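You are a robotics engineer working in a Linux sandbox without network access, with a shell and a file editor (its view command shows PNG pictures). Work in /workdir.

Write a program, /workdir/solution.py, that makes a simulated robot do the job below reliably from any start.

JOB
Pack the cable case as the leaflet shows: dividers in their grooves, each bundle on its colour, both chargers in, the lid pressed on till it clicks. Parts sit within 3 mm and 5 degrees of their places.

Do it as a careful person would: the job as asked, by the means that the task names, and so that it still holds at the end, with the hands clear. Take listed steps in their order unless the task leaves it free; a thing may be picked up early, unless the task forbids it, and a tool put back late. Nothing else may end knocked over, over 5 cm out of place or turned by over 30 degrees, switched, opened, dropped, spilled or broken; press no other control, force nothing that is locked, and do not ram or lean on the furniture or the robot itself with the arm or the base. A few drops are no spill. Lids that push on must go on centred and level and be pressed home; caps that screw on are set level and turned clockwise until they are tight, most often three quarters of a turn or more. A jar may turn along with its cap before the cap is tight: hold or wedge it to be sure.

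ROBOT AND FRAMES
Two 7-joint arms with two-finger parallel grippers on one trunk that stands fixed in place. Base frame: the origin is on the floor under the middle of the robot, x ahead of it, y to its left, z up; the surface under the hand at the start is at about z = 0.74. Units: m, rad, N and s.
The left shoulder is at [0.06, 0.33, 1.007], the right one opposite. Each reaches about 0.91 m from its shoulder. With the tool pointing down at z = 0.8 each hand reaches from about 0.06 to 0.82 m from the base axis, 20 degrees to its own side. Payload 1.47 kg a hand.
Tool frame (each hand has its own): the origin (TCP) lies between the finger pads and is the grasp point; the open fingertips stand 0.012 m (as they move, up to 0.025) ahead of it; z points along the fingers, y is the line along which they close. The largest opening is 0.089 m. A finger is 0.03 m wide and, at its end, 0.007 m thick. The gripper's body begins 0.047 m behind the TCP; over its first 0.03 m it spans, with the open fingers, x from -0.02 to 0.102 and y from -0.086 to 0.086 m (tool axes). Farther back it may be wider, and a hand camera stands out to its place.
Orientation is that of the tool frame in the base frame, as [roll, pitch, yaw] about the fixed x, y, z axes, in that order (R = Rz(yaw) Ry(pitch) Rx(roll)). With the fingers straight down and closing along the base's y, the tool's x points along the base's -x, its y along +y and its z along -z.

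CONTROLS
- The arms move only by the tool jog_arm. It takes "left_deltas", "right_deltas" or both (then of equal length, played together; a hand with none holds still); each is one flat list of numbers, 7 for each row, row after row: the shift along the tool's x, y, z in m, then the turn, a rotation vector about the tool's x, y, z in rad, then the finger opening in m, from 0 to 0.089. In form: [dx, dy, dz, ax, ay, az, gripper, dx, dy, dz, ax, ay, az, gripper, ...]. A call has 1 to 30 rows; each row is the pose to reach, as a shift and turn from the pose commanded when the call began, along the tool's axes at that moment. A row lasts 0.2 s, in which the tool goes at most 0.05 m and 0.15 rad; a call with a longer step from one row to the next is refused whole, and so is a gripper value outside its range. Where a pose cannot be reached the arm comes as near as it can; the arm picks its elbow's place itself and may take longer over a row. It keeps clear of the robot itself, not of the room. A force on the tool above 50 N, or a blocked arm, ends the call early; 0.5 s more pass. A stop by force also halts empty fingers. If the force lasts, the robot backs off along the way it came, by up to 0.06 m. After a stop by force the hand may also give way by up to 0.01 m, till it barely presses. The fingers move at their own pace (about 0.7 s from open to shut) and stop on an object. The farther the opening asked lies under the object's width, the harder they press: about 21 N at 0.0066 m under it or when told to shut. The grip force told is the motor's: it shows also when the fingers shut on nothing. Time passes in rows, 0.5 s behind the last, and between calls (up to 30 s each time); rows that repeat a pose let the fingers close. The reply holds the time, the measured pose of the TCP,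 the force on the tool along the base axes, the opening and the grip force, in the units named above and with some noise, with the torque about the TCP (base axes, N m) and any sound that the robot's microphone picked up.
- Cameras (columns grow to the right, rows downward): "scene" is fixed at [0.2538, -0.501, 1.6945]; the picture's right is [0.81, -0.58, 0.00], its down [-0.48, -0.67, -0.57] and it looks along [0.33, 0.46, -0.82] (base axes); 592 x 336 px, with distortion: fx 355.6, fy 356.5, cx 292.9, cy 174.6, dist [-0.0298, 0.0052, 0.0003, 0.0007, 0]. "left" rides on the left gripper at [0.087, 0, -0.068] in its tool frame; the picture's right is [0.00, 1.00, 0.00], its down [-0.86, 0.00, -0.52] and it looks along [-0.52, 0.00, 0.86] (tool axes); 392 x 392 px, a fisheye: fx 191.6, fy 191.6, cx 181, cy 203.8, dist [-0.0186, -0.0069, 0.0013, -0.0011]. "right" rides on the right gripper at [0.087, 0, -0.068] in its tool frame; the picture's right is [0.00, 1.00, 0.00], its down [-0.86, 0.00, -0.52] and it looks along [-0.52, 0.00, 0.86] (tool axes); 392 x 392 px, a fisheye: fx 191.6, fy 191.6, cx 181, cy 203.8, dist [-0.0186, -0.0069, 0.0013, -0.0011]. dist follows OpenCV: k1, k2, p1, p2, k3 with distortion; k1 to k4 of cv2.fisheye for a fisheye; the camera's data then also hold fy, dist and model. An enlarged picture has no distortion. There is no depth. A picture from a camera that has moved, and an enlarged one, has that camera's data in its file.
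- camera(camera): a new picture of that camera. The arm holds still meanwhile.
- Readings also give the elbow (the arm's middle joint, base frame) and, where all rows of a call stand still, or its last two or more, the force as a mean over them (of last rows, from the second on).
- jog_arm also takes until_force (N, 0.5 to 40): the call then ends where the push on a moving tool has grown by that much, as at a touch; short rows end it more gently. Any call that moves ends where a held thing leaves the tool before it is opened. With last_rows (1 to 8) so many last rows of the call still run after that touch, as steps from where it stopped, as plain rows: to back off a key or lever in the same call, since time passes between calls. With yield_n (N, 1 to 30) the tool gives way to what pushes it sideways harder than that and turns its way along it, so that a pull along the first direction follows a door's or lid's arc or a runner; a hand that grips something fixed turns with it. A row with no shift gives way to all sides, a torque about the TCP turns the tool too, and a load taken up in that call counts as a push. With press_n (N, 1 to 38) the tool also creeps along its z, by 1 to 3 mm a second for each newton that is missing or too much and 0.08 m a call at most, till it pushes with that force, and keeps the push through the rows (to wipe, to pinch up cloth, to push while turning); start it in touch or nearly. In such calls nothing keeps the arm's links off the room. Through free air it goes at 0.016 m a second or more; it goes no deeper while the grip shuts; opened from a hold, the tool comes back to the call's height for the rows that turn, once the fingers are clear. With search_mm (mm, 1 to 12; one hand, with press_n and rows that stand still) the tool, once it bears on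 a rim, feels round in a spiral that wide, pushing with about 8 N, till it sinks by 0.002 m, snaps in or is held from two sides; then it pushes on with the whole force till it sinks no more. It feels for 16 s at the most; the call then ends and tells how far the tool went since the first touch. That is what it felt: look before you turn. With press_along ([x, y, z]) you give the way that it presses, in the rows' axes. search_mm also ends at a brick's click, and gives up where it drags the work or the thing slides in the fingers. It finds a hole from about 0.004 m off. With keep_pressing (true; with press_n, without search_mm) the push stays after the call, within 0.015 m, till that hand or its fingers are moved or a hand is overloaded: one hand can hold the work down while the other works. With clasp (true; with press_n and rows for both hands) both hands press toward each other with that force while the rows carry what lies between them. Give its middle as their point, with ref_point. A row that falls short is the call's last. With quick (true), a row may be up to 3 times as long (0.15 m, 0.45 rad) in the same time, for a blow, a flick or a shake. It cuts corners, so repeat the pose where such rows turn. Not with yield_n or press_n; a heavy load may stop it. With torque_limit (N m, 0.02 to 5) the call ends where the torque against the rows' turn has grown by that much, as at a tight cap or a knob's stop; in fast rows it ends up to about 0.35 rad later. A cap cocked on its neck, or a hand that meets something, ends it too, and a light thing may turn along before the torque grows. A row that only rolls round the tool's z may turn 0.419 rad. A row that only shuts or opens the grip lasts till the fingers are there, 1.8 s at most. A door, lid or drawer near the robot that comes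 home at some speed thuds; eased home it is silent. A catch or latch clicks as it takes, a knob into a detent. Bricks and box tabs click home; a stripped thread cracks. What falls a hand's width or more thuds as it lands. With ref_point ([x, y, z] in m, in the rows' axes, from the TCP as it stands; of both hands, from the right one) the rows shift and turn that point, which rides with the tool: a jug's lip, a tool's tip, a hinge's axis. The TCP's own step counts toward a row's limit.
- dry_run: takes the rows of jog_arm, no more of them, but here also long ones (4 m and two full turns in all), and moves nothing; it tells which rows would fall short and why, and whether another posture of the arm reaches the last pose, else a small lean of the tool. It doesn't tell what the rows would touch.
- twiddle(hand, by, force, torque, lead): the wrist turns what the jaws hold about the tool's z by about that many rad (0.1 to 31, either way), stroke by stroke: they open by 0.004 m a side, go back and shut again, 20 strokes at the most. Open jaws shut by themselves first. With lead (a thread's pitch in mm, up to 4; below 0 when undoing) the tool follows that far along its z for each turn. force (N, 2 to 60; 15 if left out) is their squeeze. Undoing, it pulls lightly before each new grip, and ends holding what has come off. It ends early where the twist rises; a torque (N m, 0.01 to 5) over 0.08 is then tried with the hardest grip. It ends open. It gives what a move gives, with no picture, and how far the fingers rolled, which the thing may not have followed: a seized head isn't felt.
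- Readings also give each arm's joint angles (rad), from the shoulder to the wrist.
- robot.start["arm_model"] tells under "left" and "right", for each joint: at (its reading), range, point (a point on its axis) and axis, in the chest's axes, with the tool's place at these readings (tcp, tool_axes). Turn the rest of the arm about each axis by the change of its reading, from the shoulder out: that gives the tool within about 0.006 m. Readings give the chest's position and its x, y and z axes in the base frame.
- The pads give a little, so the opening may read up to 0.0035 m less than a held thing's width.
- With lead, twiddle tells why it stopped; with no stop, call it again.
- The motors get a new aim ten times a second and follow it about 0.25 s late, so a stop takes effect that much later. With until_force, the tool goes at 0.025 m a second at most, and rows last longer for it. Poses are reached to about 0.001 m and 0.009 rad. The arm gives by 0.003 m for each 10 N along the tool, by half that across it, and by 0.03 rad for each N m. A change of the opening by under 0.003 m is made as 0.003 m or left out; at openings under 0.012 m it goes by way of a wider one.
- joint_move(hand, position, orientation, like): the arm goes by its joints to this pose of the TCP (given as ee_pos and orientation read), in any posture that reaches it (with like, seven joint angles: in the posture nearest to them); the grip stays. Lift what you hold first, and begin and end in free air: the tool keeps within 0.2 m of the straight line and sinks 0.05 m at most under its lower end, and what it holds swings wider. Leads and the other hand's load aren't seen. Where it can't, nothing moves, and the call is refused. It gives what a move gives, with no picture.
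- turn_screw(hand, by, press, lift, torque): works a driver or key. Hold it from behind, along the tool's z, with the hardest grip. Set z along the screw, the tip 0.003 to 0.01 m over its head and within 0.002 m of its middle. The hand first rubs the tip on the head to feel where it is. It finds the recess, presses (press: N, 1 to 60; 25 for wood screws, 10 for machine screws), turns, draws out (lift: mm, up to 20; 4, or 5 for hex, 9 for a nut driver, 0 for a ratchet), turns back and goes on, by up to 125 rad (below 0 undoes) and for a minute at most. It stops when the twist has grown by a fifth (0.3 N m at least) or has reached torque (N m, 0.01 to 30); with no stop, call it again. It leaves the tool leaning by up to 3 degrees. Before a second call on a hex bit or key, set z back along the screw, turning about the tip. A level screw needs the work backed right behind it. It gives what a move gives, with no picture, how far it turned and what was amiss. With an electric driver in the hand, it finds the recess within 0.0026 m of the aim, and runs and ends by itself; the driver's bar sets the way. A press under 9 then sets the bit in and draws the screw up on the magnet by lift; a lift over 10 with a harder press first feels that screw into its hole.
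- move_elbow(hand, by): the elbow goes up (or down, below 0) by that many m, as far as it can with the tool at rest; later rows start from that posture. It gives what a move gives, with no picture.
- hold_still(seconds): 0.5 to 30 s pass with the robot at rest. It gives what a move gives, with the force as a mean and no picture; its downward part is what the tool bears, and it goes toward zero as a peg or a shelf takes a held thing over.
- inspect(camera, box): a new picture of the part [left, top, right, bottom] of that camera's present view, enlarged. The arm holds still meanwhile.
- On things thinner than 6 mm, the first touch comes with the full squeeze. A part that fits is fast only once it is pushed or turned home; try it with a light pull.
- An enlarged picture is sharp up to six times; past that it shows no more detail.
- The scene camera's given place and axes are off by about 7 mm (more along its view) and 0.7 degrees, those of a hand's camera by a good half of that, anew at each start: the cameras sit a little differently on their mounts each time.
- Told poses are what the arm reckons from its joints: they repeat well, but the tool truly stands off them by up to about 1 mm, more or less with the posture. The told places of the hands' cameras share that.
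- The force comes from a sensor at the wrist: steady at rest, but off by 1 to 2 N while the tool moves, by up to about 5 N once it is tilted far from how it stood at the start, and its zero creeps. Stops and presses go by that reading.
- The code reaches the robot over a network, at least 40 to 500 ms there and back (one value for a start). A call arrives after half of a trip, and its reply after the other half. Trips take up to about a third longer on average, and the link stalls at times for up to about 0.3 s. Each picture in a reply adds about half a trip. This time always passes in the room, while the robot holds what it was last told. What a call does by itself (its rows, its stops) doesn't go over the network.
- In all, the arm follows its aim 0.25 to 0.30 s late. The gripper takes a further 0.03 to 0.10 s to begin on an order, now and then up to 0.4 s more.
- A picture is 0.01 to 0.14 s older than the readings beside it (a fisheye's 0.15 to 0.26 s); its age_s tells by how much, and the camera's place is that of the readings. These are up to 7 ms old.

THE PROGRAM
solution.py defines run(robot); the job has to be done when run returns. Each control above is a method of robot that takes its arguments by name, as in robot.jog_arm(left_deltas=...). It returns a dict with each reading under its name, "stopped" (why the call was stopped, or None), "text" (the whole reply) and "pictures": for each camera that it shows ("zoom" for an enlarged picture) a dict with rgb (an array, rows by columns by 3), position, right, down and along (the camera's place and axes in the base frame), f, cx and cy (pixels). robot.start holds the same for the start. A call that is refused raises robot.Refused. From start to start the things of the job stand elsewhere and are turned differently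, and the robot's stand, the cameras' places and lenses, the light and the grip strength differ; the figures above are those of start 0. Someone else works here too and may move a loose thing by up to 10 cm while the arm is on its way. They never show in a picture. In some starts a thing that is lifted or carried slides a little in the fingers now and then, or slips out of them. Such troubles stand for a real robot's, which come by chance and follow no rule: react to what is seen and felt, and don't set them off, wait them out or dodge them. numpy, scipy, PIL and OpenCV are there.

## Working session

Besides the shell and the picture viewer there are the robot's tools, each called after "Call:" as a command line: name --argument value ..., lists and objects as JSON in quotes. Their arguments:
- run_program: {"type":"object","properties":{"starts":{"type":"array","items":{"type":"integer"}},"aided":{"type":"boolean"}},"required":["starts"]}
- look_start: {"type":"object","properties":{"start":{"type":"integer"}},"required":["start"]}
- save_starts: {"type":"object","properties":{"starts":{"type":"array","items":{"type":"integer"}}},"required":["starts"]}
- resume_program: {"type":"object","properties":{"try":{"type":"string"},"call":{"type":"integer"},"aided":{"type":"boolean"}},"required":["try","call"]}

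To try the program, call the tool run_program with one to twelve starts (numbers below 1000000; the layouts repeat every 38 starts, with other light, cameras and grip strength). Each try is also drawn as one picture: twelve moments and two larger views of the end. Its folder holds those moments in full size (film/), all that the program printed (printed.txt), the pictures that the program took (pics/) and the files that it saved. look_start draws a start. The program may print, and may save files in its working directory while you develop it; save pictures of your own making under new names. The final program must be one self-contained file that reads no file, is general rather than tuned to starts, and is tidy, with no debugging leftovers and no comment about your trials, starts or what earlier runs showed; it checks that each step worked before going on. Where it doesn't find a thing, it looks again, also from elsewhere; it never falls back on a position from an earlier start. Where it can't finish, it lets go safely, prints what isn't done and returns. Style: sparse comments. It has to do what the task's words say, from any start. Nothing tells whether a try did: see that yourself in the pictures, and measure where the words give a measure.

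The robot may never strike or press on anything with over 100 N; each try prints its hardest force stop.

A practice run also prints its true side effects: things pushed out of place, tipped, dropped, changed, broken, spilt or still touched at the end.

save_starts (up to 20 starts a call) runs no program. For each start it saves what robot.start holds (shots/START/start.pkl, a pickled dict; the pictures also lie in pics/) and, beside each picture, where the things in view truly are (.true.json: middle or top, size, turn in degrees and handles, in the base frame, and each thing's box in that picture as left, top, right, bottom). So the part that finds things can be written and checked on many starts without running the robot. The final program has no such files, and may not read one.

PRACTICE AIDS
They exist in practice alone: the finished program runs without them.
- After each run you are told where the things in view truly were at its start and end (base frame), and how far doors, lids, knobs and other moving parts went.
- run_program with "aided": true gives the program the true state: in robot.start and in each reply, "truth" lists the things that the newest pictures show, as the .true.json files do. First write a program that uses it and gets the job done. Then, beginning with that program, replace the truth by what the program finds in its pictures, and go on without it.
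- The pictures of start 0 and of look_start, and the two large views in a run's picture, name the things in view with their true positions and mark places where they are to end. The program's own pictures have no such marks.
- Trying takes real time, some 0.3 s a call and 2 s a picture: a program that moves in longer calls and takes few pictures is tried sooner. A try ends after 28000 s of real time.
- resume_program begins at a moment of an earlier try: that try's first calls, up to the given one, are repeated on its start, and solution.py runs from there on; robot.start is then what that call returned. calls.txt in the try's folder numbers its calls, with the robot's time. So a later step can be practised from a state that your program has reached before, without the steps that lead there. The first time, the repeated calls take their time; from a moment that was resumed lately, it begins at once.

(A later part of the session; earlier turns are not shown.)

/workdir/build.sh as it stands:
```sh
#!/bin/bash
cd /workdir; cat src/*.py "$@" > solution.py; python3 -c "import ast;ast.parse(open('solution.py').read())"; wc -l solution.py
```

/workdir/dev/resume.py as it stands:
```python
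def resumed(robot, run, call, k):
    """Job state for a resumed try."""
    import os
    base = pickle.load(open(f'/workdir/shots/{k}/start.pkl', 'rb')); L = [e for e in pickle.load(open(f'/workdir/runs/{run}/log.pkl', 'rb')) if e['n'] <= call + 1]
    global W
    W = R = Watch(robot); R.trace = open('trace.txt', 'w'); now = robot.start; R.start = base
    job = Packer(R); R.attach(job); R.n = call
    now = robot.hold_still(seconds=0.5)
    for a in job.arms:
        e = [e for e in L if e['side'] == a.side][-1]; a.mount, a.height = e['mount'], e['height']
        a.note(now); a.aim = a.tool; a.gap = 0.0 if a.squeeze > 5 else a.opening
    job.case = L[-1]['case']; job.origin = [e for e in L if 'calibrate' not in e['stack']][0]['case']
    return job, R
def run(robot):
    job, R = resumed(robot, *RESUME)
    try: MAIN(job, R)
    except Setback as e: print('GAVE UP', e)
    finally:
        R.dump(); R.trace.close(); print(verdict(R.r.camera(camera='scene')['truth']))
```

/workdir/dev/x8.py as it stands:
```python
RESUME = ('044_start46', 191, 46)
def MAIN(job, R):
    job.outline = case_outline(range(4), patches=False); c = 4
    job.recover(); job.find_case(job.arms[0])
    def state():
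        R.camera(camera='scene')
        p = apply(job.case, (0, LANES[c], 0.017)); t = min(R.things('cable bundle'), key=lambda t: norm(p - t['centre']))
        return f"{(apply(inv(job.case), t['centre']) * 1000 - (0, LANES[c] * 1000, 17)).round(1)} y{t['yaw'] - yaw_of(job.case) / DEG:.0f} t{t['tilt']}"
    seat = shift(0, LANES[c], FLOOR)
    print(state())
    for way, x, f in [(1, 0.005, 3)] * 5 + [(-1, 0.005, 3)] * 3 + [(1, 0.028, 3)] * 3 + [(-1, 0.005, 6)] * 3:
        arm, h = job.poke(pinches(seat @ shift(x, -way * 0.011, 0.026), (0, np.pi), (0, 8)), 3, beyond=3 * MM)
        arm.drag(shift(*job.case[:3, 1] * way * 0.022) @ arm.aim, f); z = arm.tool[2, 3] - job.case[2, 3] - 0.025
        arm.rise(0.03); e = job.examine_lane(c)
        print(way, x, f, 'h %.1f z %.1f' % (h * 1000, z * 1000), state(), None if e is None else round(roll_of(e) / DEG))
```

```bash
cd /workdir; cat src/m_arm.py src/e_charger.py src/d_bundle.py
```

```text
# The arms.

SCATTER = np.array([0.7 * MM] * 3 + [0.0055] * 3)
JOINT_EASE = np.array([1, 1, 0.06, 1, 1, 1, 1])
HAND_HULL = np.vstack([
    corners((-0.015, -0.035, 0.0), (0.015, 0.035, 0.02)),
    corners((-0.02, -0.086, -0.077), (0.04, 0.086, -0.047)),
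    corners((0.04, -0.035, -0.09), (0.11, 0.035, -0.047)),
    corners((-0.06, -0.06, -0.27), (0.06, 0.06, -0.15)),
])


def eased(rows):
    """The parts of a way that sets out and ends gently, at no more than 1 / rows a row."""
    even = np.linspace(0, 1, int(1.35 * rows) + 2)[1:]
    return even - 0.3 * np.sin(2 * np.pi * even) / (2 * np.pi)


class Arm:
    def __init__(self, robot, side, has_room):
        self.robot, self.side, self.has_room = robot, side, has_room
        start, model = robot.start, robot.start["arm_model"][side]
        chest = frame(start["chest position"], start["chest axes"])
        self.model_angles, self.limits = np.array(model["at"]), np.array(model["range"])
        self.model_points = apply(chest, model["point"])
        self.model_axes = np.array([chest[:3, :3] @ axis / norm(axis) for axis in model["axis"]])
        self.model_tool = chest @ frame(model["tcp"], model["tool_axes"])
        self.shoulder, self.wrist = self.model_points[0], apply(inv(self.model_tool), self.model_points[4])
        self.note(start)
        self.aim, self.gap = self.tool, min(self.opening, 0.089)
        self.picture = start["pictures"][side]
        camera = frame(self.picture["position"], [self.picture[axis] for axis in ("right", "down", "along")])
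        self.mount = self.told_mount = inv(self.tool) @ camera
        self.height = TABLE + 8 * MM
        self.home = shift(self.shoulder[0] + 0.27, self.shoulder[1], TABLE + 0.24) @ hand(0)
        self.other_home = place_of(self.home)[:2] * (1, -1)

    def note(self, reply):
        self.reply = reply
        self.tool = shift(*reply[self.side + "_ee_pos"])
        self.tool[:3, :3] = Rotation.from_euler("xyz", reply[self.side + "_orientation"]).as_matrix()
        self.opening, self.squeeze = reply[self.side + "_opening"], reply[self.side + "_grip_force"]
        self.angles, self.support = np.array(reply[self.side + "_joint angles"]), reply[self.side + "_force"][2]

    def bearing(self, pose):
        x, y, _ = place_of(pose) - self.shoulder
        return np.arctan2(y, x)

    def links(self, angles):
        """The tool's pose at these joint angles, a point on each joint's axis and the axes."""
        moved, points, axes = np.eye(4), [], []
        for point, axis, angle in zip(self.model_points, self.model_axes, angles - self.model_angles):
            points.append(apply(moved, point))
            axes.append(moved[:3, :3] @ axis)
            moved = moved @ shift(*point) @ turn(*axis * angle) @ shift(*-point)
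        return moved @ self.model_tool, np.array(points), np.array(axes)

    def is_clear(self, angles):
        tool, points, axes = self.links(angles)
        hull = np.vstack([apply(tool, HAND_HULL), points[3] + np.outer((-0.135, 0.135), axes[3])])
        return self.has_room(hull) and norm(hull[:, :2] - self.other_home, axis=1).min() > 0.11

    def posture(self, pose):
        """Joint angles, with the elbow up, that reach a pose with room to spare, or None."""
        sense, bearing = np.sign(self.model_axes[0, 2]), self.bearing(pose)
        twist = wrap(heading(pose) - bearing)
        angles = np.array([sense * bearing, 0.5, 0, 1.6, 0, 1.0, -sense * twist])
        for leeway in np.geomspace(1e-4, 5e-3, 25):
            tool, points, axes = self.links(angles)
            spin = cv2.Rodrigues(pose[:3, :3] @ tool[:3, :3].T)[0][:, 0]
            error = np.r_[place_of(pose) - place_of(tool), 0.3 * spin]
            if norm(error) < leeway:
                angles[6] = wrap(angles[6])
                roomy = ((angles > self.limits[:, 0] + 0.08) & (angles < self.limits[:, 1] - 0.08)).all()
                return angles if roomy and 0.55 < angles[3] < 3.0 and self.is_clear(angles) else None
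            slopes = np.r_[np.cross(axes, place_of(tool) - points).T, 0.3 * axes.T] * JOINT_EASE
            change = JOINT_EASE * np.linalg.solve(slopes.T @ slopes + 1e-4 * np.eye(7), slopes.T @ error)
            angles += change / max(1, np.abs(change).max() / 0.4)
        return None

    def reaches(self, *poses, spare=0.0):
        """Whether the arm can come down to each of the poses from its travelling height."""
        for pose in poses:
            pose = shift(spare * np.cos(self.bearing(pose)), spare * np.sin(self.bearing(pose))) @ pose
            low = self.posture(pose)
            high = None if low is None else self.posture(aloft(pose))
            if high is None or max(np.abs(high - low)[[0, 1, 3, 5]].max(), abs((high - low)[[4, 6]].sum())) > 1.0:
                return False
        return True

    def follow(self, poses, **options):
        """Plays poses as rows. Returns whether the arm got through without a stop."""
        for first in range(0, len(poses), 21):
            part = poses[first:first + 21]
            rows = [np.r_[change_of(inv(self.aim) @ pose), self.gap] for pose in part]
            self.note(self.robot.jog_arm(**{self.side + "_deltas": np.ravel(rows).tolist()}, **options))
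            if self.reply["stopped"]:
                line = [between(a, b, k / 8) for a, b in zip([self.aim, *part], part) for k in range(9)]
                self.aim = min(line, key=lambda pose: distance(pose, self.tool))
                if "row's line" not in self.reply["stopped"]:
                    self.settle()
                return False
            self.aim = part[-1]
            if not options and distance(self.aim, self.tool) > 6 * MM:
                self.settle()
                return False
        return True

    def settle(self):
        """Comes to rest after a stop, and goes on from where the tool is."""
        self.note({**self.robot.hold_still(seconds=1), "stopped": self.reply["stopped"], "text": self.reply["text"]})
        self.aim = self.tool

    def play(self, poses):
        """Plays poses in free air and comes to rest."""
        if not self.follow([*poses, poses[-1]]):
            raise Setback(f"the {self.side} arm {self.reply['stopped'] or 'fell short'}")
        error = change_of(inv(self.aim) @ self.tool)
        self.aim = self.aim @ step(error - np.clip(error, -SCATTER, SCATTER))

    def move(self, *goals, pace=0.04):
        poses = [self.aim]
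        for goal in goals:
            start, turning = poses[-1], norm(change_of(inv(poses[-1]) @ goal)[3:])
            poses += [between(start, goal, part) for part in eased(max(distance(start, goal) / pace, turning / 0.13))]
        self.play(poses[1:])

    def glide(self, goal):
        """Goes across, turning about the upright, so that what the hand holds stays level."""
        def wrist(pose):
            return (apply(pose, self.wrist) - self.shoulder)[:2]

        if (angles := self.posture(goal)) is None:
            raise Setback(f"the {self.side} arm has no way there")
        headings = np.unwrap([heading(self.links(part)[0]) for part in np.linspace(self.angles, angles, 16)])
        twist = headings[-1] - headings[0]
        start, end, poses = self.aim, twisted(goal, -twist), []
        reaches = norm(wrist(start)), norm(wrist(goal))
        turning = abs(twist) + norm(change_of(inv(start) @ end)[3:])
        for part in eased(max(distance(start, goal) / 0.025, turning / 0.12)):
            pose = twisted(between(start, end, part), part * twist)
            reach = norm(wrist(pose))
            excess = 1 - np.clip(reach, min(*reaches, 0.25), max(*reaches, 0.58)) / reach
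            poses.append(shift(*-excess * wrist(pose)) @ pose)
        self.play(poses)

    def swing(self, goal):
        """Goes by the joints to a pose in free air, with the elbow up."""
        if (angles := self.posture(goal)) is None:
            raise Setback(f"the {self.side} arm has no way there")
        try:
            self.note(self.robot.joint_move(hand=self.side, position=place_of(goal).tolist(), like=angles.tolist(),
                                            orientation=Rotation.from_matrix(goal[:3, :3]).as_euler("xyz").tolist()))
        except self.robot.Refused:
            return self.glide(goal)
        self.aim = goal
        if self.reply["stopped"] or distance(goal, self.tool) > 4 * MM:
            self.settle()
            raise Setback(f"the {self.side} arm {self.reply['stopped'] or 'fell short'}")

    def is_near(self, goal):
        return norm((goal - self.aim)[:2, 3]) < 0.02 and norm(change_of(inv(self.aim) @ goal)[3:]) < 0.2

    def carry(self, goal):
        """Takes what the hand holds just high enough to clear the case, across and down."""
        if not self.is_near(goal):
            if self.aim[2, 3] < CARRY - 2 * MM:
                self.move(aloft(self.aim, CARRY), pace=0.02)
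            self.glide(aloft(goal, CARRY))
        self.move(goal, pace=0.02)

    def travel(self, goal):
        """Goes up to a safe height, across and down; where the way is not clear it leads through half reach."""
        def drawn_in(pose):
            return shift(*self.shoulder[:2], CRUISE + 0.05) @ turn(z=self.bearing(pose)) @ shift(0.48) @ hand(0)

        if self.is_near(goal):
            return self.move(goal)
        if self.aim[2, 3] < CRUISE - 0.005:
            self.move(aloft(self.aim))
        if (angles := self.posture(aloft(goal))) is not None:
            way = np.linspace(self.angles, angles, 12)[1:-1]
            if not all(self.is_clear(part) and self.links(part)[0][2, 3] > CRUISE - 0.025 for part in way):
                self.swing(drawn_in(self.aim))
                self.swing(drawn_in(goal))
        self.swing(aloft(goal))
        return self.move(goal)

    def feel(self, goal, force=3.0, pace=1.2 * MM):
        """Goes slowly towards a goal. Returns whether it got there without touching."""
        turning = norm(change_of(inv(self.aim) @ goal)[3:])
        count = int(max(distance(goal, self.aim), 0.07 * turning) / pace) + 1
        free = self.follow([between(self.aim, goal, (k + 1) / count) for k in range(count)], until_force=force)
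        if "left the tool" in (self.reply["stopped"] or ""):
            raise Setback("it slipped out of the fingers")
        return free

    def drag(self, goal, force):
        """Bears down on what is under the fingertips and takes it along."""
        self.follow([self.aim] * 4, press_n=force)
        start, goal = self.tool, raised(goal, self.tool[2, 3] - goal[2, 3])
        self.aim = start
        self.follow([between(start, goal, min(k / 8, 1)) for k in range(1, 10)], press_n=force)
        self.aim = self.tool

    def heard_click(self):
        return any(sound in self.reply["text"] for sound in ("snap", "click"))

    def grip(self, gap):
        self.gap = gap
        self.follow([self.aim])

    def rise(self, height, pace=0.015):
        self.move(raised(self.aim, height), pace=pace)

    def view(self, picture):
        return View(picture, self.tool, self.opening, self.mount)

    def look(self, point=None, radius=0.0):
        """A picture from the hand; with a point, an enlarged one of the ball round it."""
        if point is not None:
            wide = self.view(self.picture)
            middle = wide.project(point)
            half = max(radius / wide.pixel_size(point), 32)
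            size = wide.rgb.shape[1::-1]
            box = np.r_[np.maximum(middle - half, 0), np.minimum(middle + half, size)].round().astype(int)
            if half < 130 and (box[2:] - box[:2]).min() > 30:
                return self.view(self.robot.inspect(camera=self.side, box=box.tolist())["pictures"]["zoom"])
        return self.view(self.robot.camera(camera=self.side)["pictures"][self.side])

    def vantage(self, point, away, lean):
        """The tool's pose from which the camera has a point in the free middle of its picture."""
        facing = hand(self.bearing(shift(*point)), lean)
        camera = facing @ self.mount
        return shift(*point - away * camera[:3, :3] @ (0, -0.33, 0.94) - place_of(camera)) @ facing


# A charger. Its origin is the middle of its body's underside; the prongs point along x.

CHARGER_TOP = 23 * MM
CHARGER = np.vstack([
    corners(-half, half) + (0, 0, 11.5 * MM)
    for half in np.array([(21, 15.5, 9), (18.5, 18, 8.5), (18.5, 15, 11.5)]) * MM
])


def charger_outline(view, pose):
    return silhouette(view, pose, CHARGER, BLUISH, 2.5 * MM)


def charger_blobs(chart, ignore, leeway=0.0):
    white = cv2.medianBlur(whiteness(chart.rgb), 3) * (chart.seen & ~ignore)
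    mask = white > 0.6 * np.sort(white, axis=None)[-round(500e-6 / chart.pitch**2)]
    for blob in chart.blobs(chart.clean(mask, 3 * MM, 12 * MM), 700e-6):
        pose, length, width = chart.box(blob)
        if 30 * MM < length < 62 * MM + 2 * leeway and 24 * MM - leeway < width < 56 * MM + leeway:
            yield pose


def prong_contrast(view, pose):
    chart = Chart(view, pose @ shift(0.031, 0, 0.013), 4 * MM, 14 * MM, 0.25 * MM)
    profile = chart.rgb.mean(0)
    ridge = np.minimum(*(norm(profile - np.roll(profile, side, 0), axis=1) for side in (-10, 10)))
    ridge = np.minimum(ridge, np.roll(ridge, -51))[np.abs(chart.y[0] + 6.35 * MM) < 3.5 * MM]
    return ridge.max() / view.rgb.mean()


def measure_charger(views, centre, ignore):
    """A charger's pose from two views of a point near it, or None."""
    boxes = []
    for view in views:
        chart = Chart(view, shift(*centre), 0.07, 0.07, MM)
        blobs = charger_blobs(chart, ignore(chart))
        boxes.append(min(blobs, key=lambda box: norm(place_of(box) - centre), default=None))
        if boxes[-1] is None:
            return None
    x, y, z = crossing(views, [place_of(box) for box in boxes])[0]
    guesses = [level((x, y, np.clip(z - centre[2], -0.01, 0.01) + centre[2] - 0.016), yaw_of(boxes[0]) + k * np.pi / 2)
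               for k in range(2)]
    spread, reaches = (4 * MM, 4 * MM, 5 * MM, 0.15, 0.15, 0.15), np.array([5, 4, 3, 2, 1.5, 1, 0.8]) * MM
    pose, _, share = max((fit(views, guess, charger_outline, spread, reaches) for guess in guesses), key=lambda r: r[2])
    ends = [pose, pose @ turn(z=np.pi)]
    contrasts = [sum(prong_contrast(view, end) for view in views) for end in ends]
    return ends[np.argmax(contrasts)] if share > 0.55 and max(contrasts) > 2 * min(contrasts) else None


# A bundle. Its origin is the middle of its underside; the small plug lies on top at the -x end.
# By colour: the middles of the plug's tip and of the far loop, the middle and width of that loop's
# outline, and the heights of its two sides.

TIPS = np.array([(-52.5, side, 23.4) for side in (-2.9, 0.0, 2.5, 1.9, -2.1)]) * MM
FAR = np.array([(29, side, 15) for side in (-1.1, 0.2, 1.2, 0.4, -0.3)]) * MM
LOOPS = np.array([(-1.4, 24), (1.4, 26), (1.7, 28), (0.5, 26), (-0.4, 25)]) * MM
STRANDS = np.array([(22.3, 17.1), (22.5, 17.5), (18.0, 21.1), (21.8, 20.6), (23.4, 20.2)]) * MM


def bundle_blobs(chart, colour, ignore, shortest=75 * MM):
    """The bundle-sized patches of a colour, each with its box."""
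    chroma = np.ptp(chart.rgb, axis=2) * (colour_mask(chart.rgb, colour) & chart.seen & ~ignore)
    mask = chroma > 0.45 * np.sort(chroma, axis=None)[-round(200e-6 / chart.pitch**2)]
    for blob in chart.blobs(chart.clean(chart.clean(mask, 3 * MM, 1.3 * MM), 16 * MM), 0.012 * shortest):
        blob = binary_fill_holes(blob)
        pose, length, width = chart.box(blob)
        if shortest < length < 135 * MM and 18 * MM < width < 52 * MM:
            yield blob, pose


def find_tip(view, pose, colour, reach_x, reach_y):
    """The plug's metal tip near a pose whose x points into the plug: its middle and its contrast."""
    chart = Chart(view, pose, reach_x + 12 * MM, reach_y + 12 * MM, 0.33 * MM)
    white = np.log(whiteness(chart.rgb) + 25)
    white[~chart.seen] = np.percentile(white, 10)
    inside = chart.average(white, 0, 0, 4.5 * MM, 5.5 * MM)
    around = np.max([chart.average(white, *np.array(box) * MM)
                     for box in ((0, 7.5, 5, 2), (0, -7.5, 5, 2), (-7.5, 0, 2, 6), (7.5, 0, 3, 6))], axis=0)
    body = chart.average(colour_mask(chart.rgb, colour) & chart.seen, 9 * MM, 0, 6 * MM, 7 * MM)
    score = (inside - around) * np.minimum(2 * body, 1) * chart.within(pose, reach_x, reach_y)
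    best = np.unravel_index(score.argmax(), score.shape)
    if score[best] < 0.15:
        return None, 0.0
    near = chart.within(shift(*chart.points[best] - place_of(pose)) @ pose, 6 * MM, 6.5 * MM)
    return chart.middle(near & (white > 0.5 * (inside + around)[best])), score[best]


def trace_bundle(view, colour, centre, ignore):
    """A bundle near a point as one view shows it: its plug's tip and the middles of its two loops."""
    chart = Chart(view, shift(*centre), 0.1, 0.1, 0.7 * MM)
    for blob, box in sorted(bundle_blobs(chart, colour, ignore(chart)), key=lambda pair: distance(pair[1], chart.pose)):
        ends = [box, box @ turn(z=np.pi)]
        tips = [find_tip(view, end @ shift(-0.056, 0, 0.006), colour, 12 * MM, 16 * MM) for end in ends]
        end, (tip, _) = max(zip(ends, tips), key=lambda pair: pair[1][1])
        if tip is not None:
            loops = [chart.middle(blob & chart.within(end @ shift(x), half, 0.03))
                     for x, half in ((-0.02, 0.022), (0.05, 0.048))]
            return tip, *loops
    return None


def bundle_pose(colour, tip, loop, guess=np.eye(4)):
    """The pose of a bundle with its plug's tip and its far loop at these places, and the roll of the guess."""
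    return sighting(tip, loop) @ inv(sighting(*apply(guess, [TIPS[colour], FAR[colour]]))) @ guess


def measure_bundle(views, colour, centre, ignore, on_side=False):
    """A bundle's pose from two views of a point near it, or None. Its roll is told in quarter turns."""
    traces = [trace_bundle(view, colour, centre, ignore) for view in views]
    if any(trace is None for trace in traces):
        return None
    (tip, miss), (near, _), (far, _) = (crossing(views, points) for points in zip(*traces))
    if miss > 2.5 * MM or abs(norm(far - tip) - 0.083) > 0.009:
        return None
    axis = level((near + far) / 2, np.arctan2(*(far - near)[1::-1]))
    _, side, rise = apply(inv(axis), tip) - (0, 0, near[2] - far[2])
    if not on_side and rise > -2 * MM and abs(side) < max(rise, 0) + 6 * MM:
        return bundle_pose(colour, tip, far)
    return bundle_pose(colour, tip, far, turn(x=np.pi if -rise > abs(side) else -np.sign(side) * np.pi / 2))


def loop_offset(view, pose, width):
    """How far to the left of a pose the middle between a loop's outer edges lies."""
    chart = Chart(view, pose, 5 * MM, 22 * MM, 0.25 * MM)
    slope = gaussian_filter1d(np.ptp(chart.rgb, axis=2).mean(0), 3, order=1)
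    half = round(width / 2 / chart.pitch)
    return chart.y[0, np.argmax((np.roll(slope, half) - np.roll(slope, -half)) * (np.abs(chart.y[0]) < 7.5 * MM))]


def strand_rise(views, pose):
    """The height over a pose at which two views of a piece of cable agree best."""
    def likeness(rise):
        one, other = (np.log(Chart(view, raised(pose, rise), 0.014, 0.007, 0.4 * MM).rgb.sum(2) + 30) for view in views)
        one, other = (image - cv2.GaussianBlur(image, (0, 0), 6) for image in (one, other))
        return (one * other).sum() / (norm(one) * norm(other))

    return max(np.linspace(-6, 6, 41) * MM, key=likeness)


def bundle_roll(views, pose, colour):
    """How far a bundle near a pose is rolled and raised, from two views across it."""
    left, right = (strand_rise(views, pose @ shift(0.028, FAR[colour, 1] + side, height))
                   for side, height in zip((0.009, -0.009), STRANDS[colour]))
    return np.arctan((left - right) / 0.024), (left + right) / 2


def bundle_in_lane(views, seat, colour):
    """A bundle's pose in the frame of its seat, from two views across the lane, or None."""
    tips = [find_tip(view, seat @ shift(*TIPS[colour]), colour, 11 * MM, 11 * MM)[0] for view in views]
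    if any(tip is None for tip in tips):
        return None
    x, tip_side, _ = apply(inv(seat), np.mean(tips, 0)) - TIPS[colour]
    side, width = LOOPS[colour]
    far_side = np.mean([loop_offset(view, seat @ shift(x + 0.032, side, 0.019), width) for view in views])
    roll, rise = bundle_roll(views, seat @ shift(x, far_side), colour)
    yaw = (far_side - tip_side - 0.006 * roll) / 0.0845
    return level((x, far_side - 0.032 * yaw + 0.002 * roll, 0.015), yaw) @ turn(x=roll) @ shift(z=-0.015) if abs(rise) < 4 * MM else None
```

```bash
cd /workdir; sed -i "s/191, 8)/191, 46)/" dev/x8.py; ./build.sh dev/rec.py dev/run.py dev/resume.py dev/x8.py; cat dev/run.py; cat dev/x7.py
```

```text
2078 solution.py
class Watch(Recorder):
    """Logs the true state: slides in the hand, stops, results."""
    ref = seen = None
    def fault(s, stack, at): return None
    def __getattr__(s, name):
        inner = Recorder.__getattr__(s, name); inner_cam = Recorder.__getattr__(s, 'camera')
        def call(**kw):
            g = s.job.grasp if 'job' in s.__dict__ else None
            stack = [f.name for f in traceback.extract_stack()]
            if g and name == 'jog_arm' and ('glide' in stack or 'move' in stack) and g.arm.side + '_deltas' in kw:
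                key = g.arm.side + '_deltas'; rows = np.reshape(kw[key], (-1, 7))
                k = s.rng.integers(0, max(len(rows) - 1, 1)); at = place_of(inv(s.job.case) @ g.arm.aim @ step(rows[k, :6]) @ inv(g.hold))
                if s.fault(stack, at) == 'drop':
                    rows = rows[:k + 3].copy(); rows[k:, 6] = min(g.arm.opening + 0.012, 0.08)
                    inner(**{key: rows.ravel().tolist()}); inner(**{key: [0] * 6 + [rows[-1, 6]]})
                    g.arm.note(inner(**{key: [0, 0, -0.03, 0, 0, 0, rows[-1, 6]] * 2}))
                    r = {**inner(**{key: [0.0] * 7}), 'stopped': 'the held thing left the tool'}
                    t = min([t for t in inner_cam(camera='scene')['truth'] if s.kind in t['name']] or [dict(centre=(0, 0, 0), yaw=0, tilt=0)], key=lambda t: norm(t['centre'] - apply(s.job.case, at)))
                    print('  ## drop', s.n, s.kind, 'at', (at * 1000).round(0), '->', (apply(inv(s.job.case), t['centre']) * 1000).round(0), t['yaw'], t['tilt']); s.trace.write(f'{s.n} INJECTED DROP\n')
                    return r
            r = inner(**kw)
            if name in ('jog_arm', 'joint_move'):
                h = kw.get('hand') or ('left' if 'left_deltas' in kw else 'right')
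                T = shift(*r[h + '_ee_pos']); T[:3, :3] = Rotation.from_euler('xyz', r[h + '_orientation']).as_matrix()
                heard = [l for l in r['text'].split('\n') if 'heard' in l]
                s.trace.write(f"{s.n} t{r['clock']} {[f.name for f in traceback.extract_stack()[:-1] if f.name not in ('follow','call','persist','pack','run','<module>')][-3:]} {h} {(apply(inv(s.job.case), place_of(T)) * 1000).round(1) if s.job.case is not None else ''} F{r[h + '_force']} el{r[h + '_elbow'][1]:.2f},{r[h + '_joint angles'][2]:.1f} op{r[h + '_opening']} g{r[h + '_grip_force']} {(r['stopped'] or '').replace('the force on the tool changed by as much as was asked','TOUCH').split(';')[0]} {heard or ''}\n")
                if r['stopped'] and 'as much as was asked' not in r['stopped']: print('  #', s.n, r['stopped'][:90])
                extra = [l for l in r['text'].split('\n') if l.split(':')[0] not in r and 'heard' not in l and 'stopped' not in l]
                if extra: s.trace.write(f'      X {extra}\n')
                if heard and 'snap' not in heard[0]: print('  #', s.n, heard)
                if g and r.get('truth'):
                    c = apply(T @ inv(g.hold), (0, 0, 0.013)); t = min([t for t in r['truth'] if 'yaw' in t] or [dict(centre=(0,0,0),name='',yaw=0,tilt=0)], key=lambda t: norm(c - t['centre']) + (t['name'] in ('cable case', 'green work board')))
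                    p = apply(inv(T), t['centre']) * 1000
                    s.trace.write(f"      {t['name']} in tool {p.round(1)} yaw {t['yaw']} tilt {t['tilt']}\n")
                    if s.ref is None or s.ref[0] is not g: s.ref = [g, p, 0]
                    s.ref[2] += 1
                    if norm(p - s.ref[1]) > 4.6:
                        if s.ref[2] > 1 and 'turn_over' not in stack and 'release' not in stack and not r['stopped']: print('  # slid', s.n, t['name'], (p - s.ref[1]).round(0), 'tilt', t['tilt'], 'op', r[h + '_opening'])
                        s.ref[1] = p
            return r
        return call
def verdict(truth):
    """Errors of the parts from their places, in the true case's frame."""
    c = [t for t in truth if t['name'] == 'cable case']
    if not c: c = [t for t in truth if t['name'] == 'case lid']
    if not c: return 'no case'
    c = c[0]; yaw = (c['yaw'] + 180) % 180 - 90; C = level((*c['centre'][:2], 0.748), np.radians(yaw)); out = []
    for t in truth:
        if 'yaw' not in t: continue
        p = apply(inv(C), t['centre']) * 1000; a = t['yaw'] - yaw
        if abs(p[0]) > 75 or abs(p[1]) > 160: continue
        if t['name'] == 'case divider': d = p - (0, GROOVES[np.abs(GROOVES * 1000 - p[1]).argmin()] * 1000, 19.5); a = (a + 90) % 180 - 90
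        elif t['name'] == 'cable bundle': d = p - (0, LANES[np.abs(LANES * 1000 - p[1]).argmin()] * 1000, 17)
        elif t['name'] == 'travel charger': d = p - (31 * np.sign(p[0]), BAY * 1000, 15.3); a = (a - 90 * np.sign(p[0]) + 180) % 360 - 180
        elif t['name'] == 'case lid': d = p - (0, 0, 43); a = a % 180 - 90
        else: continue
        out.append(f"{t['name'].split()[1][:3]}({d[0]:.0f},{d[1]:.0f},{d[2]:.0f},{a:.0f},t{t['tilt']})" + ('!!' if norm(d) > 2.9 or abs(a) > 4 or t['tilt'] > 4 else '') if norm(d) > 2.2 or abs(a) > 3 or t['tilt'] > 3 else '')
    return f"{len(out)}: " + ' '.join(filter(None, out)).replace('-0,', '0,')
def note(*a): W.trace.write('   note ' + ' '.join(map(str, a)) + '\n')
def run(robot):
    global W
    W = R = Watch(robot); R.trace = open('trace.txt', 'w'); job = Packer(R); R.attach(job); R.rng = np.random.default_rng()
    probe = job.probe
    rec = job.recover
    def recover(*a):
        print('  # at', R.n); e = sys.exc_info()[1]
        if e and not isinstance(e, Setback): traceback.print_exc(limit=-2, file=sys.stdout)
        return rec(*a)
    job.recover = recover
    def counted(arm, stroke, offsets, force=3.0):
        n = R.n; r = probe(arm, stroke, offsets, force); R.trace.write(f'   probe {(R.n - n) // 2}\n'); R.probes.append((R.n - n) // 2); return r
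    job.probe = counted; R.probes = []
    try: MAIN(job, R)
    except Setback as e: print('GAVE UP', e)
    finally:
        R.dump(); R.trace.close(); print('probes', ''.join(map(str, R.probes)))
        if R.last.get('truth'): print(verdict(R.r.camera(camera='scene')['truth']))
def MAIN(job, R): job.pack()
def MAIN(job, R):
    budget = {}
    def fault(stack, at):
        near = abs(at[0]) < (0.15 if R.kind == 'lid' else 0.095) and abs(at[1]) < (0.3 if R.kind == 'lid' else 0.175)
        if budget['n'] > 0 and near and at[2] > 0.03 and not {'set_aside', 'turn_over', 'recover'} & set(stack) and R.rng.random() < (0.55 if 'glide' in stack else 0.2):
            budget['n'] -= 1; return 'drop'
    def attempt(n, kind, action, *a):
        budget['n'], R.kind = n, kind
        try: return job.persist(action, *a, tries=6 + 2 * n)
        except Setback as e: print('FAILED', kind, a)
    job.prepare(); job.pack_dividers(); R.fault = fault
    for colour in reversed(range(5)): attempt(1, 'bundle', job.lay_bundle, colour)
    job.known = []
    for pocket in range(2): attempt(2, 'charger', job.seat_charger, pocket)
    if attempt(3, 'lid', job.fit_lid) is False: job.persist(job.press_lid, tries=2)
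```

Call:
resume_program --try "044_start46" --call 191 --aided true

```text
start 46: the program crashed; ended at 337 s after 1 calls; force stops 0; side effects: none; picture: runs/046_start46/film.png
truly, at the start (base frame, m): case divider middle [0.56, -0.24, 0.766], turned -90.0 degrees; case divider middle [0.596, -0.24, 0.766], turned -90.0 degrees; case divider middle [0.632, -0.24, 0.766], turned -90.0 degrees; case divider middle [0.668, -0.24, 0.766], turned -90.0 degrees; cable bundle middle [0.766, 0.321, 0.761], turned 3.0 degrees; cable bundle middle [0.729, 0.396, 0.761], turned -28.0 degrees; cable bundle middle [0.595, 0.429, 0.757], turned -149.0 degrees; cable bundle middle [0.59, 0.282, 0.761], turned -175.0 degrees; cable bundle middle [0.766, 0.252, 0.761], turned 0.0 degrees; travel charger middle [0.75, -0.296, 0.759], turned 175.0 degrees; travel charger middle [0.504, -0.179, 0.758], turned -121.0 degrees; case lid middle [0.768, 0.04, 0.762], turned -90.0 degrees; cable case middle [0.595, 0.04, 0.766], turned -90.0 degrees; green work board middle [0.678, 0.04, 0.75], turned -90.0 degrees; orange t-shirt middle [0.587, -0.485, 0.767], its own corners (two of the hem, then the upper outer ends) [[0.578, -0.524, 0.746], [0.596, -0.538, 0.745], [0.678, -0.492, 0.746], [0.508, -0.581, 0.745]], the middle of its top edge [0.538, -0.481, 0.745], 25% lying open; laundry basket middle [0.6, -0.492, 0.76], turned -90.0 degrees
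truly, at the end (base frame, m): case divider middle [0.598, 0.143, 0.767], turned 180.0 degrees; case divider middle [0.598, 0.098, 0.767], turned 180.0 degrees; case divider middle [0.598, 0.052, 0.767], turned 180.0 degrees; case divider middle [0.598, 0.006, 0.767], turned 180.0 degrees; cable bundle middle [0.592, 0.158, 0.767], turned -2.0 degrees; cable bundle middle [0.729, 0.396, 0.761], turned -28.0 degrees; cable bundle middle [0.595, 0.429, 0.757], turned -149.0 degrees; cable bundle middle [0.59, 0.282, 0.761], turned -175.0 degrees; cable bundle middle [0.766, 0.252, 0.761], turned 0.0 degrees; travel charger middle [0.75, -0.296, 0.759], turned 175.0 degrees; travel charger middle [0.504, -0.179, 0.758], turned -121.0 degrees; case lid middle [0.768, 0.04, 0.762], turned -90.0 degrees; cable case middle [0.598, 0.041, 0.766], turned -90.0 degrees; green work board middle [0.678, 0.04, 0.75], turned -90.0 degrees; orange t-shirt middle [0.587, -0.485, 0.767], its own corners (two of the hem, then the upper outer ends) [[0.578, -0.524, 0.746], [0.596, -0.538, 0.745], [0.678, -0.492, 0.746], [0.508, -0.581, 0.745]], the middle of its top edge [0.538, -0.481, 0.745], 25% lying open; laundry basket middle [0.6, -0.492, 0.76], turned -90.0 degrees
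Traceback (most recent call last):
  File "solution.py", line 2059, in run
    job, R = resumed(robot, *RESUME)
             ~~~~~~~^^^^^^^^^^^^^^^^
  File "solution.py", line 2056, in resumed
    job.case = L[-1]['case']; job.origin = [e for e in L if 'calibrate' not in e['stack']][0]['case']
               ~~~~~^^^^^^^^
KeyError: 'case'
```

```bash
cd /workdir; cat dev/rec.py; ls runs | tail -5; python3 -c "
import pickle
L=pickle.load(open('runs/044_start46/log.pkl','rb')); print(len(L)); print([ (k) for k in L[0]]); print([(e['n'],list(e)) for e in L if 180<e['n']<200])"
```

```text
import pickle, sys, traceback
np.set_printoptions(precision=2, suppress=True, linewidth=200)
class Recorder:
    def __init__(s, robot):
        s.r, s.start, s.Refused, s.log, s.last, s.n, s.arms, s.tag = robot, robot.start, robot.Refused, [], robot.start, 0, {}, None
    def __getattr__(s, name):
        def call(**kw):
            s.n += 1
            r = getattr(s.r, name)(**kw); s.last = {**s.last, **r}
            if name in ('camera', 'inspect'):
                h = kw['camera']; p = dict(r['pictures']['zoom' if name == 'inspect' else h])
                p['rgb'] = cv2.imencode('.png', p['rgb'])[1]
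                stack = [f.name for f in traceback.extract_stack()[:-1]]
                e = dict(n=s.n, side=h, pic=p, stack=stack[stack.index('run') + 1:] if 'run' in stack else stack, truth=r.get('truth'), clock=s.last['clock'], tag=s.tag)
                if h != 'scene':
                    T = s.arms[h].tool
                    e.update(tool=T, opening=s.arms[h].opening, mount=s.arms[h].mount, height=getattr(s.arms[h], 'height', None), case=s.job.case)
                s.log.append(e)
            return r
        return call
    def things(s, name): return [t for t in s.last['truth'] if t['name'] == name]
    def dump(s): pickle.dump(s.log, open('log.pkl', 'wb'))
    def attach(s, job):
        s.job = job; s.arms = {a.side: a for a in job.arms}
043_start45
044_start46
044_start47
044_start48
046_start46
380
['n', 'side', 'pic', 'stack', 'truth', 'clock', 'tag', 'tool', 'opening', 'mount', 'height', 'case']
[(185, ['n', 'side', 'pic', 'stack', 'truth', 'clock', 'tag', 'tool', 'opening', 'mount', 'height', 'case']), (190, ['n', 'side', 'pic', 'stack', 'truth', 'clock', 'tag']), (196, ['n', 'side', 'pic', 'stack', 'truth', 'clock', 'tag', 'tool', 'opening', 'mount', 'height', 'case']), (199, ['n', 'side', 'pic', 'stack', 'truth', 'clock', 'tag', 'tool', 'opening', 'mount', 'height', 'case'])]
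```

```bash
cd /workdir; sed -i "s/if e\['n'\] <= call + 1\]/if e['n'] <= call + 1 and 'case' in e]/" dev/resume.py; ./build.sh dev/rec.py dev/run.py dev/resume.py dev/x8.py
```

```text
2078 solution.py
```

Call:
resume_program --try "044_start46" --call 191 --aided true

```text
start 46: the program ran to its end; ended at 669 s after 249 calls; force stops 0; side effects: none; picture: runs/047_start46/film.png
truly, at the start (base frame, m): case divider middle [0.56, -0.24, 0.766], turned -90.0 degrees; case divider middle [0.596, -0.24, 0.766], turned -90.0 degrees; case divider middle [0.632, -0.24, 0.766], turned -90.0 degrees; case divider middle [0.668, -0.24, 0.766], turned -90.0 degrees; cable bundle middle [0.766, 0.321, 0.761], turned 3.0 degrees; cable bundle middle [0.729, 0.396, 0.761], turned -28.0 degrees; cable bundle middle [0.595, 0.429, 0.757], turned -149.0 degrees; cable bundle middle [0.59, 0.282, 0.761], turned -175.0 degrees; cable bundle middle [0.766, 0.252, 0.761], turned 0.0 degrees; travel charger middle [0.75, -0.296, 0.759], turned 175.0 degrees; travel charger middle [0.504, -0.179, 0.758], turned -121.0 degrees; case lid middle [0.768, 0.04, 0.762], turned -90.0 degrees; cable case middle [0.595, 0.04, 0.766], turned -90.0 degrees; green work board middle [0.678, 0.04, 0.75], turned -90.0 degrees; orange t-shirt middle [0.587, -0.485, 0.767], its own corners (two of the hem, then the upper outer ends) [[0.578, -0.524, 0.746], [0.596, -0.538, 0.745], [0.678, -0.492, 0.746], [0.508, -0.581, 0.745]], the middle of its top edge [0.538, -0.481, 0.745], 25% lying open; laundry basket middle [0.6, -0.492, 0.76], turned -90.0 degrees
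truly, at the end (base frame, m): case divider middle [0.607, 0.154, 0.767], turned 179.0 degrees; case divider middle [0.606, 0.109, 0.767], turned 179.0 degrees; case divider middle [0.605, 0.063, 0.767], turned 179.0 degrees; case divider middle [0.604, 0.016, 0.767], turned 179.0 degrees; cable bundle middle [0.603, 0.171, 0.765], turned -1.0 degrees; cable bundle middle [0.729, 0.396, 0.761], turned -28.0 degrees; cable bundle middle [0.595, 0.429, 0.757], turned -149.0 degrees; cable bundle middle [0.59, 0.282, 0.761], turned -175.0 degrees; cable bundle middle [0.766, 0.252, 0.761], turned 0.0 degrees; travel charger middle [0.75, -0.296, 0.759], turned 175.0 degrees; travel charger middle [0.504, -0.179, 0.758], turned -120.0 degrees; case lid middle [0.768, 0.04, 0.762], turned -90.0 degrees; cable case middle [0.604, 0.051, 0.766], turned -91.0 degrees; green work board middle [0.678, 0.04, 0.75], turned -90.0 degrees; orange t-shirt middle [0.587, -0.485, 0.767], its own corners (two of the hem, then the upper outer ends) [[0.578, -0.524, 0.746], [0.596, -0.538, 0.745], [0.678, -0.492, 0.746], [0.508, -0.581, 0.745]], the middle of its top edge [0.538, -0.481, 0.745], 25% lying open; laundry basket middle [0.6, -0.492, 0.76], turned -90.0 degrees
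[-6.4 -8.9  2.2] y-2 t81
1 0.005 3 h -0.5 z 30.5 [-7.9  8.3  0.2] y1 t0 1
1 0.005 3 h -3.5 z 25.4 [-8.3  8.2  0.2] y1 t0 1
1 0.005 3 h -3.3 z 25.5 [-8.6  7.5  0.2] y1 t0 1
1 0.005 3 h -3.3 z 25.3 [-8.   8.   0.2] y1 t0 1
1 0.005 3 h -3.5 z 25.2 [-7.5  7.6  0.2] y1 t0 1
-1 0.005 3 h -3.4 z 21.3 [-7.6  7.2  0.2] y2 t0 2
-1 0.005 3 h -3.6 z 21.6 [-7.5  7.5  0.2] y2 t0 1
-1 0.005 3 h -3.1 z 22.3 [-7.9  7.1  0.2] y2 t0 2
1 0.028 3 h -3.9 z 26.0 [-7.7  7.8  0.2] y1 t0 2
1 0.028 3 h -3.9 z 25.7 [-6.4  7.4  0.2] y1 t0 1
1 0.028 3 h -3.4 z 25.7 [-6.2  7.3  0.2] y1 t0 1
-1 0.005 6 h -3.5 z 24.8 [-4.3 -6.6  0.2] y1 t1 -6
-1 0.005 6 h -3.4 z 24.7 [-3.3 -7.   0.2] y0 t0 -5
-1 0.005 6 h -3.4 z 24.6 [-3.8 -6.5  0.2] y0 t1 -6
5: bun(-3,-6,0,0,t1)!!
```

```bash
cd /workdir; cat /tmp/ed.py; cp -r src /tmp/src_044; sed -n 1,140p src/a_core.py
```

```text
def sub(path, old, new):
    path='/workdir/src/'+path; s=open(path).read(); assert s.count(old)==1,(path,old,s.count(old)); open(path,'w').write(s.replace(old,new))
def between(path, start, end, new):
    path='/workdir/src/'+path; s=open(path).read(); a=s.index(start); b=s.index(end,a); open(path,'w').write(s[:a]+new+s[b:])
"""Packs the cable case: dividers, cable bundles, chargers, lid."""

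import itertools
from contextlib import suppress
from dataclasses import dataclass, replace

import cv2
import numpy as np
from scipy.ndimage import binary_erosion, binary_fill_holes, gaussian_filter1d
from scipy.spatial.transform import Rotation
from scipy.stats import theilslopes

cv2.setNumThreads(1)

MM = 0.001
DEG = np.pi / 180
TABLE = 0.74
CRUISE, CARRY = TABLE + 0.125, TABLE + 0.104
LYING = (3 * MM, 3 * MM, 0.5 * MM, 0.001, 0.001, 0.03)
inv = np.linalg.inv
norm = np.linalg.norm


class Setback(Exception):
    """A step did not work; it may be tried again."""


class Blocked(Setback):
    """The fingers could not take a thing at the place they tried."""


class OutOfReach(Setback):
    """No arm can get to a place."""


# Poses are 4 x 4 matrices.


def shift(x=0.0, y=0.0, z=0.0):
    pose = np.eye(4)
    pose[:3, 3] = x, y, z
    return pose


def turn(x=0.0, y=0.0, z=0.0):
    pose = np.eye(4)
    pose[:3, :3] = cv2.Rodrigues(np.array([x, y, z], float))[0]
    return pose


def frame(origin, axes):
    pose = shift(*origin)
    pose[:3, :3] = Rotation.from_matrix(np.transpose(axes)).as_matrix()
    return pose


def step(change):
    return shift(*change[:3]) @ turn(*change[3:])


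def change_of(pose):
    return np.r_[pose[:3, 3], Rotation.from_matrix(pose[:3, :3]).as_rotvec()]


def apply(pose, points):
    return np.asarray(points, float) @ pose[:3, :3].T + pose[:3, 3]


def place_of(pose):
    return pose[:3, 3].copy()


def yaw_of(pose):
    return np.arctan2(pose[1, 0], pose[0, 0])


def roll_of(pose):
    return np.arctan2(pose[2, 1], pose[2, 2])


def distance(pose, other):
    return norm(place_of(pose) - place_of(other))


def tilt_of(pose):
    return np.arccos(np.clip(pose[2, 2], -1, 1))


def level(position, yaw):
    return shift(*position) @ turn(z=yaw)


def raised(pose, height):
    return shift(z=height) @ pose


def aloft(pose, height=CRUISE):
    return raised(pose, max(height - pose[2, 3], 0))


def backed(tool, length):
    """The tool's pose drawn back upwards, within the plane of its pads."""
    way = np.array([0, 0, 1]) - tool[2, 1] * tool[:3, 1]
    return shift(*length * way / norm(way)) @ tool


def twisted(pose, angle):
    return level(place_of(pose), angle) @ shift(*-place_of(pose)) @ pose


def heading(tool):
    return np.arctan2(tool[0, 1], -tool[1, 1])


def wrap(angle):
    return (angle + np.pi) % (2 * np.pi) - np.pi


def corners(low, high):
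    return np.array(list(itertools.product(*zip(low, high))), float)


def hand(yaw, lean=0.0, roll=0.0):
    """Fingers down, camera towards yaw; lean swings the fingers towards the camera's side."""
    return turn(z=yaw) @ turn(x=np.pi + roll) @ turn(y=lean)


def finger_length(opening):
    return 0.025 - 0.013 * (max(opening - 0.008, 0) / 0.081) ** 2.6


def pinch(spot, yaw=0.0, lean=0.0, roll=0.0, width=0.0):
    """The tool's pose with the fingertips over a spot and their lowest corner level with it."""
    return spot @ shift(z=0.015 * abs(np.sin(lean))) @ hand(yaw, lean, roll) @ shift(z=-finger_length(width))


def sighting(start, end):
    """The pose at start whose x points at end and whose y is level."""
    x, y, z = end - start
    return level(start, np.arctan2(y, x)) @ turn(y=-np.arctan2(z, np.hypot(x, y)))
```

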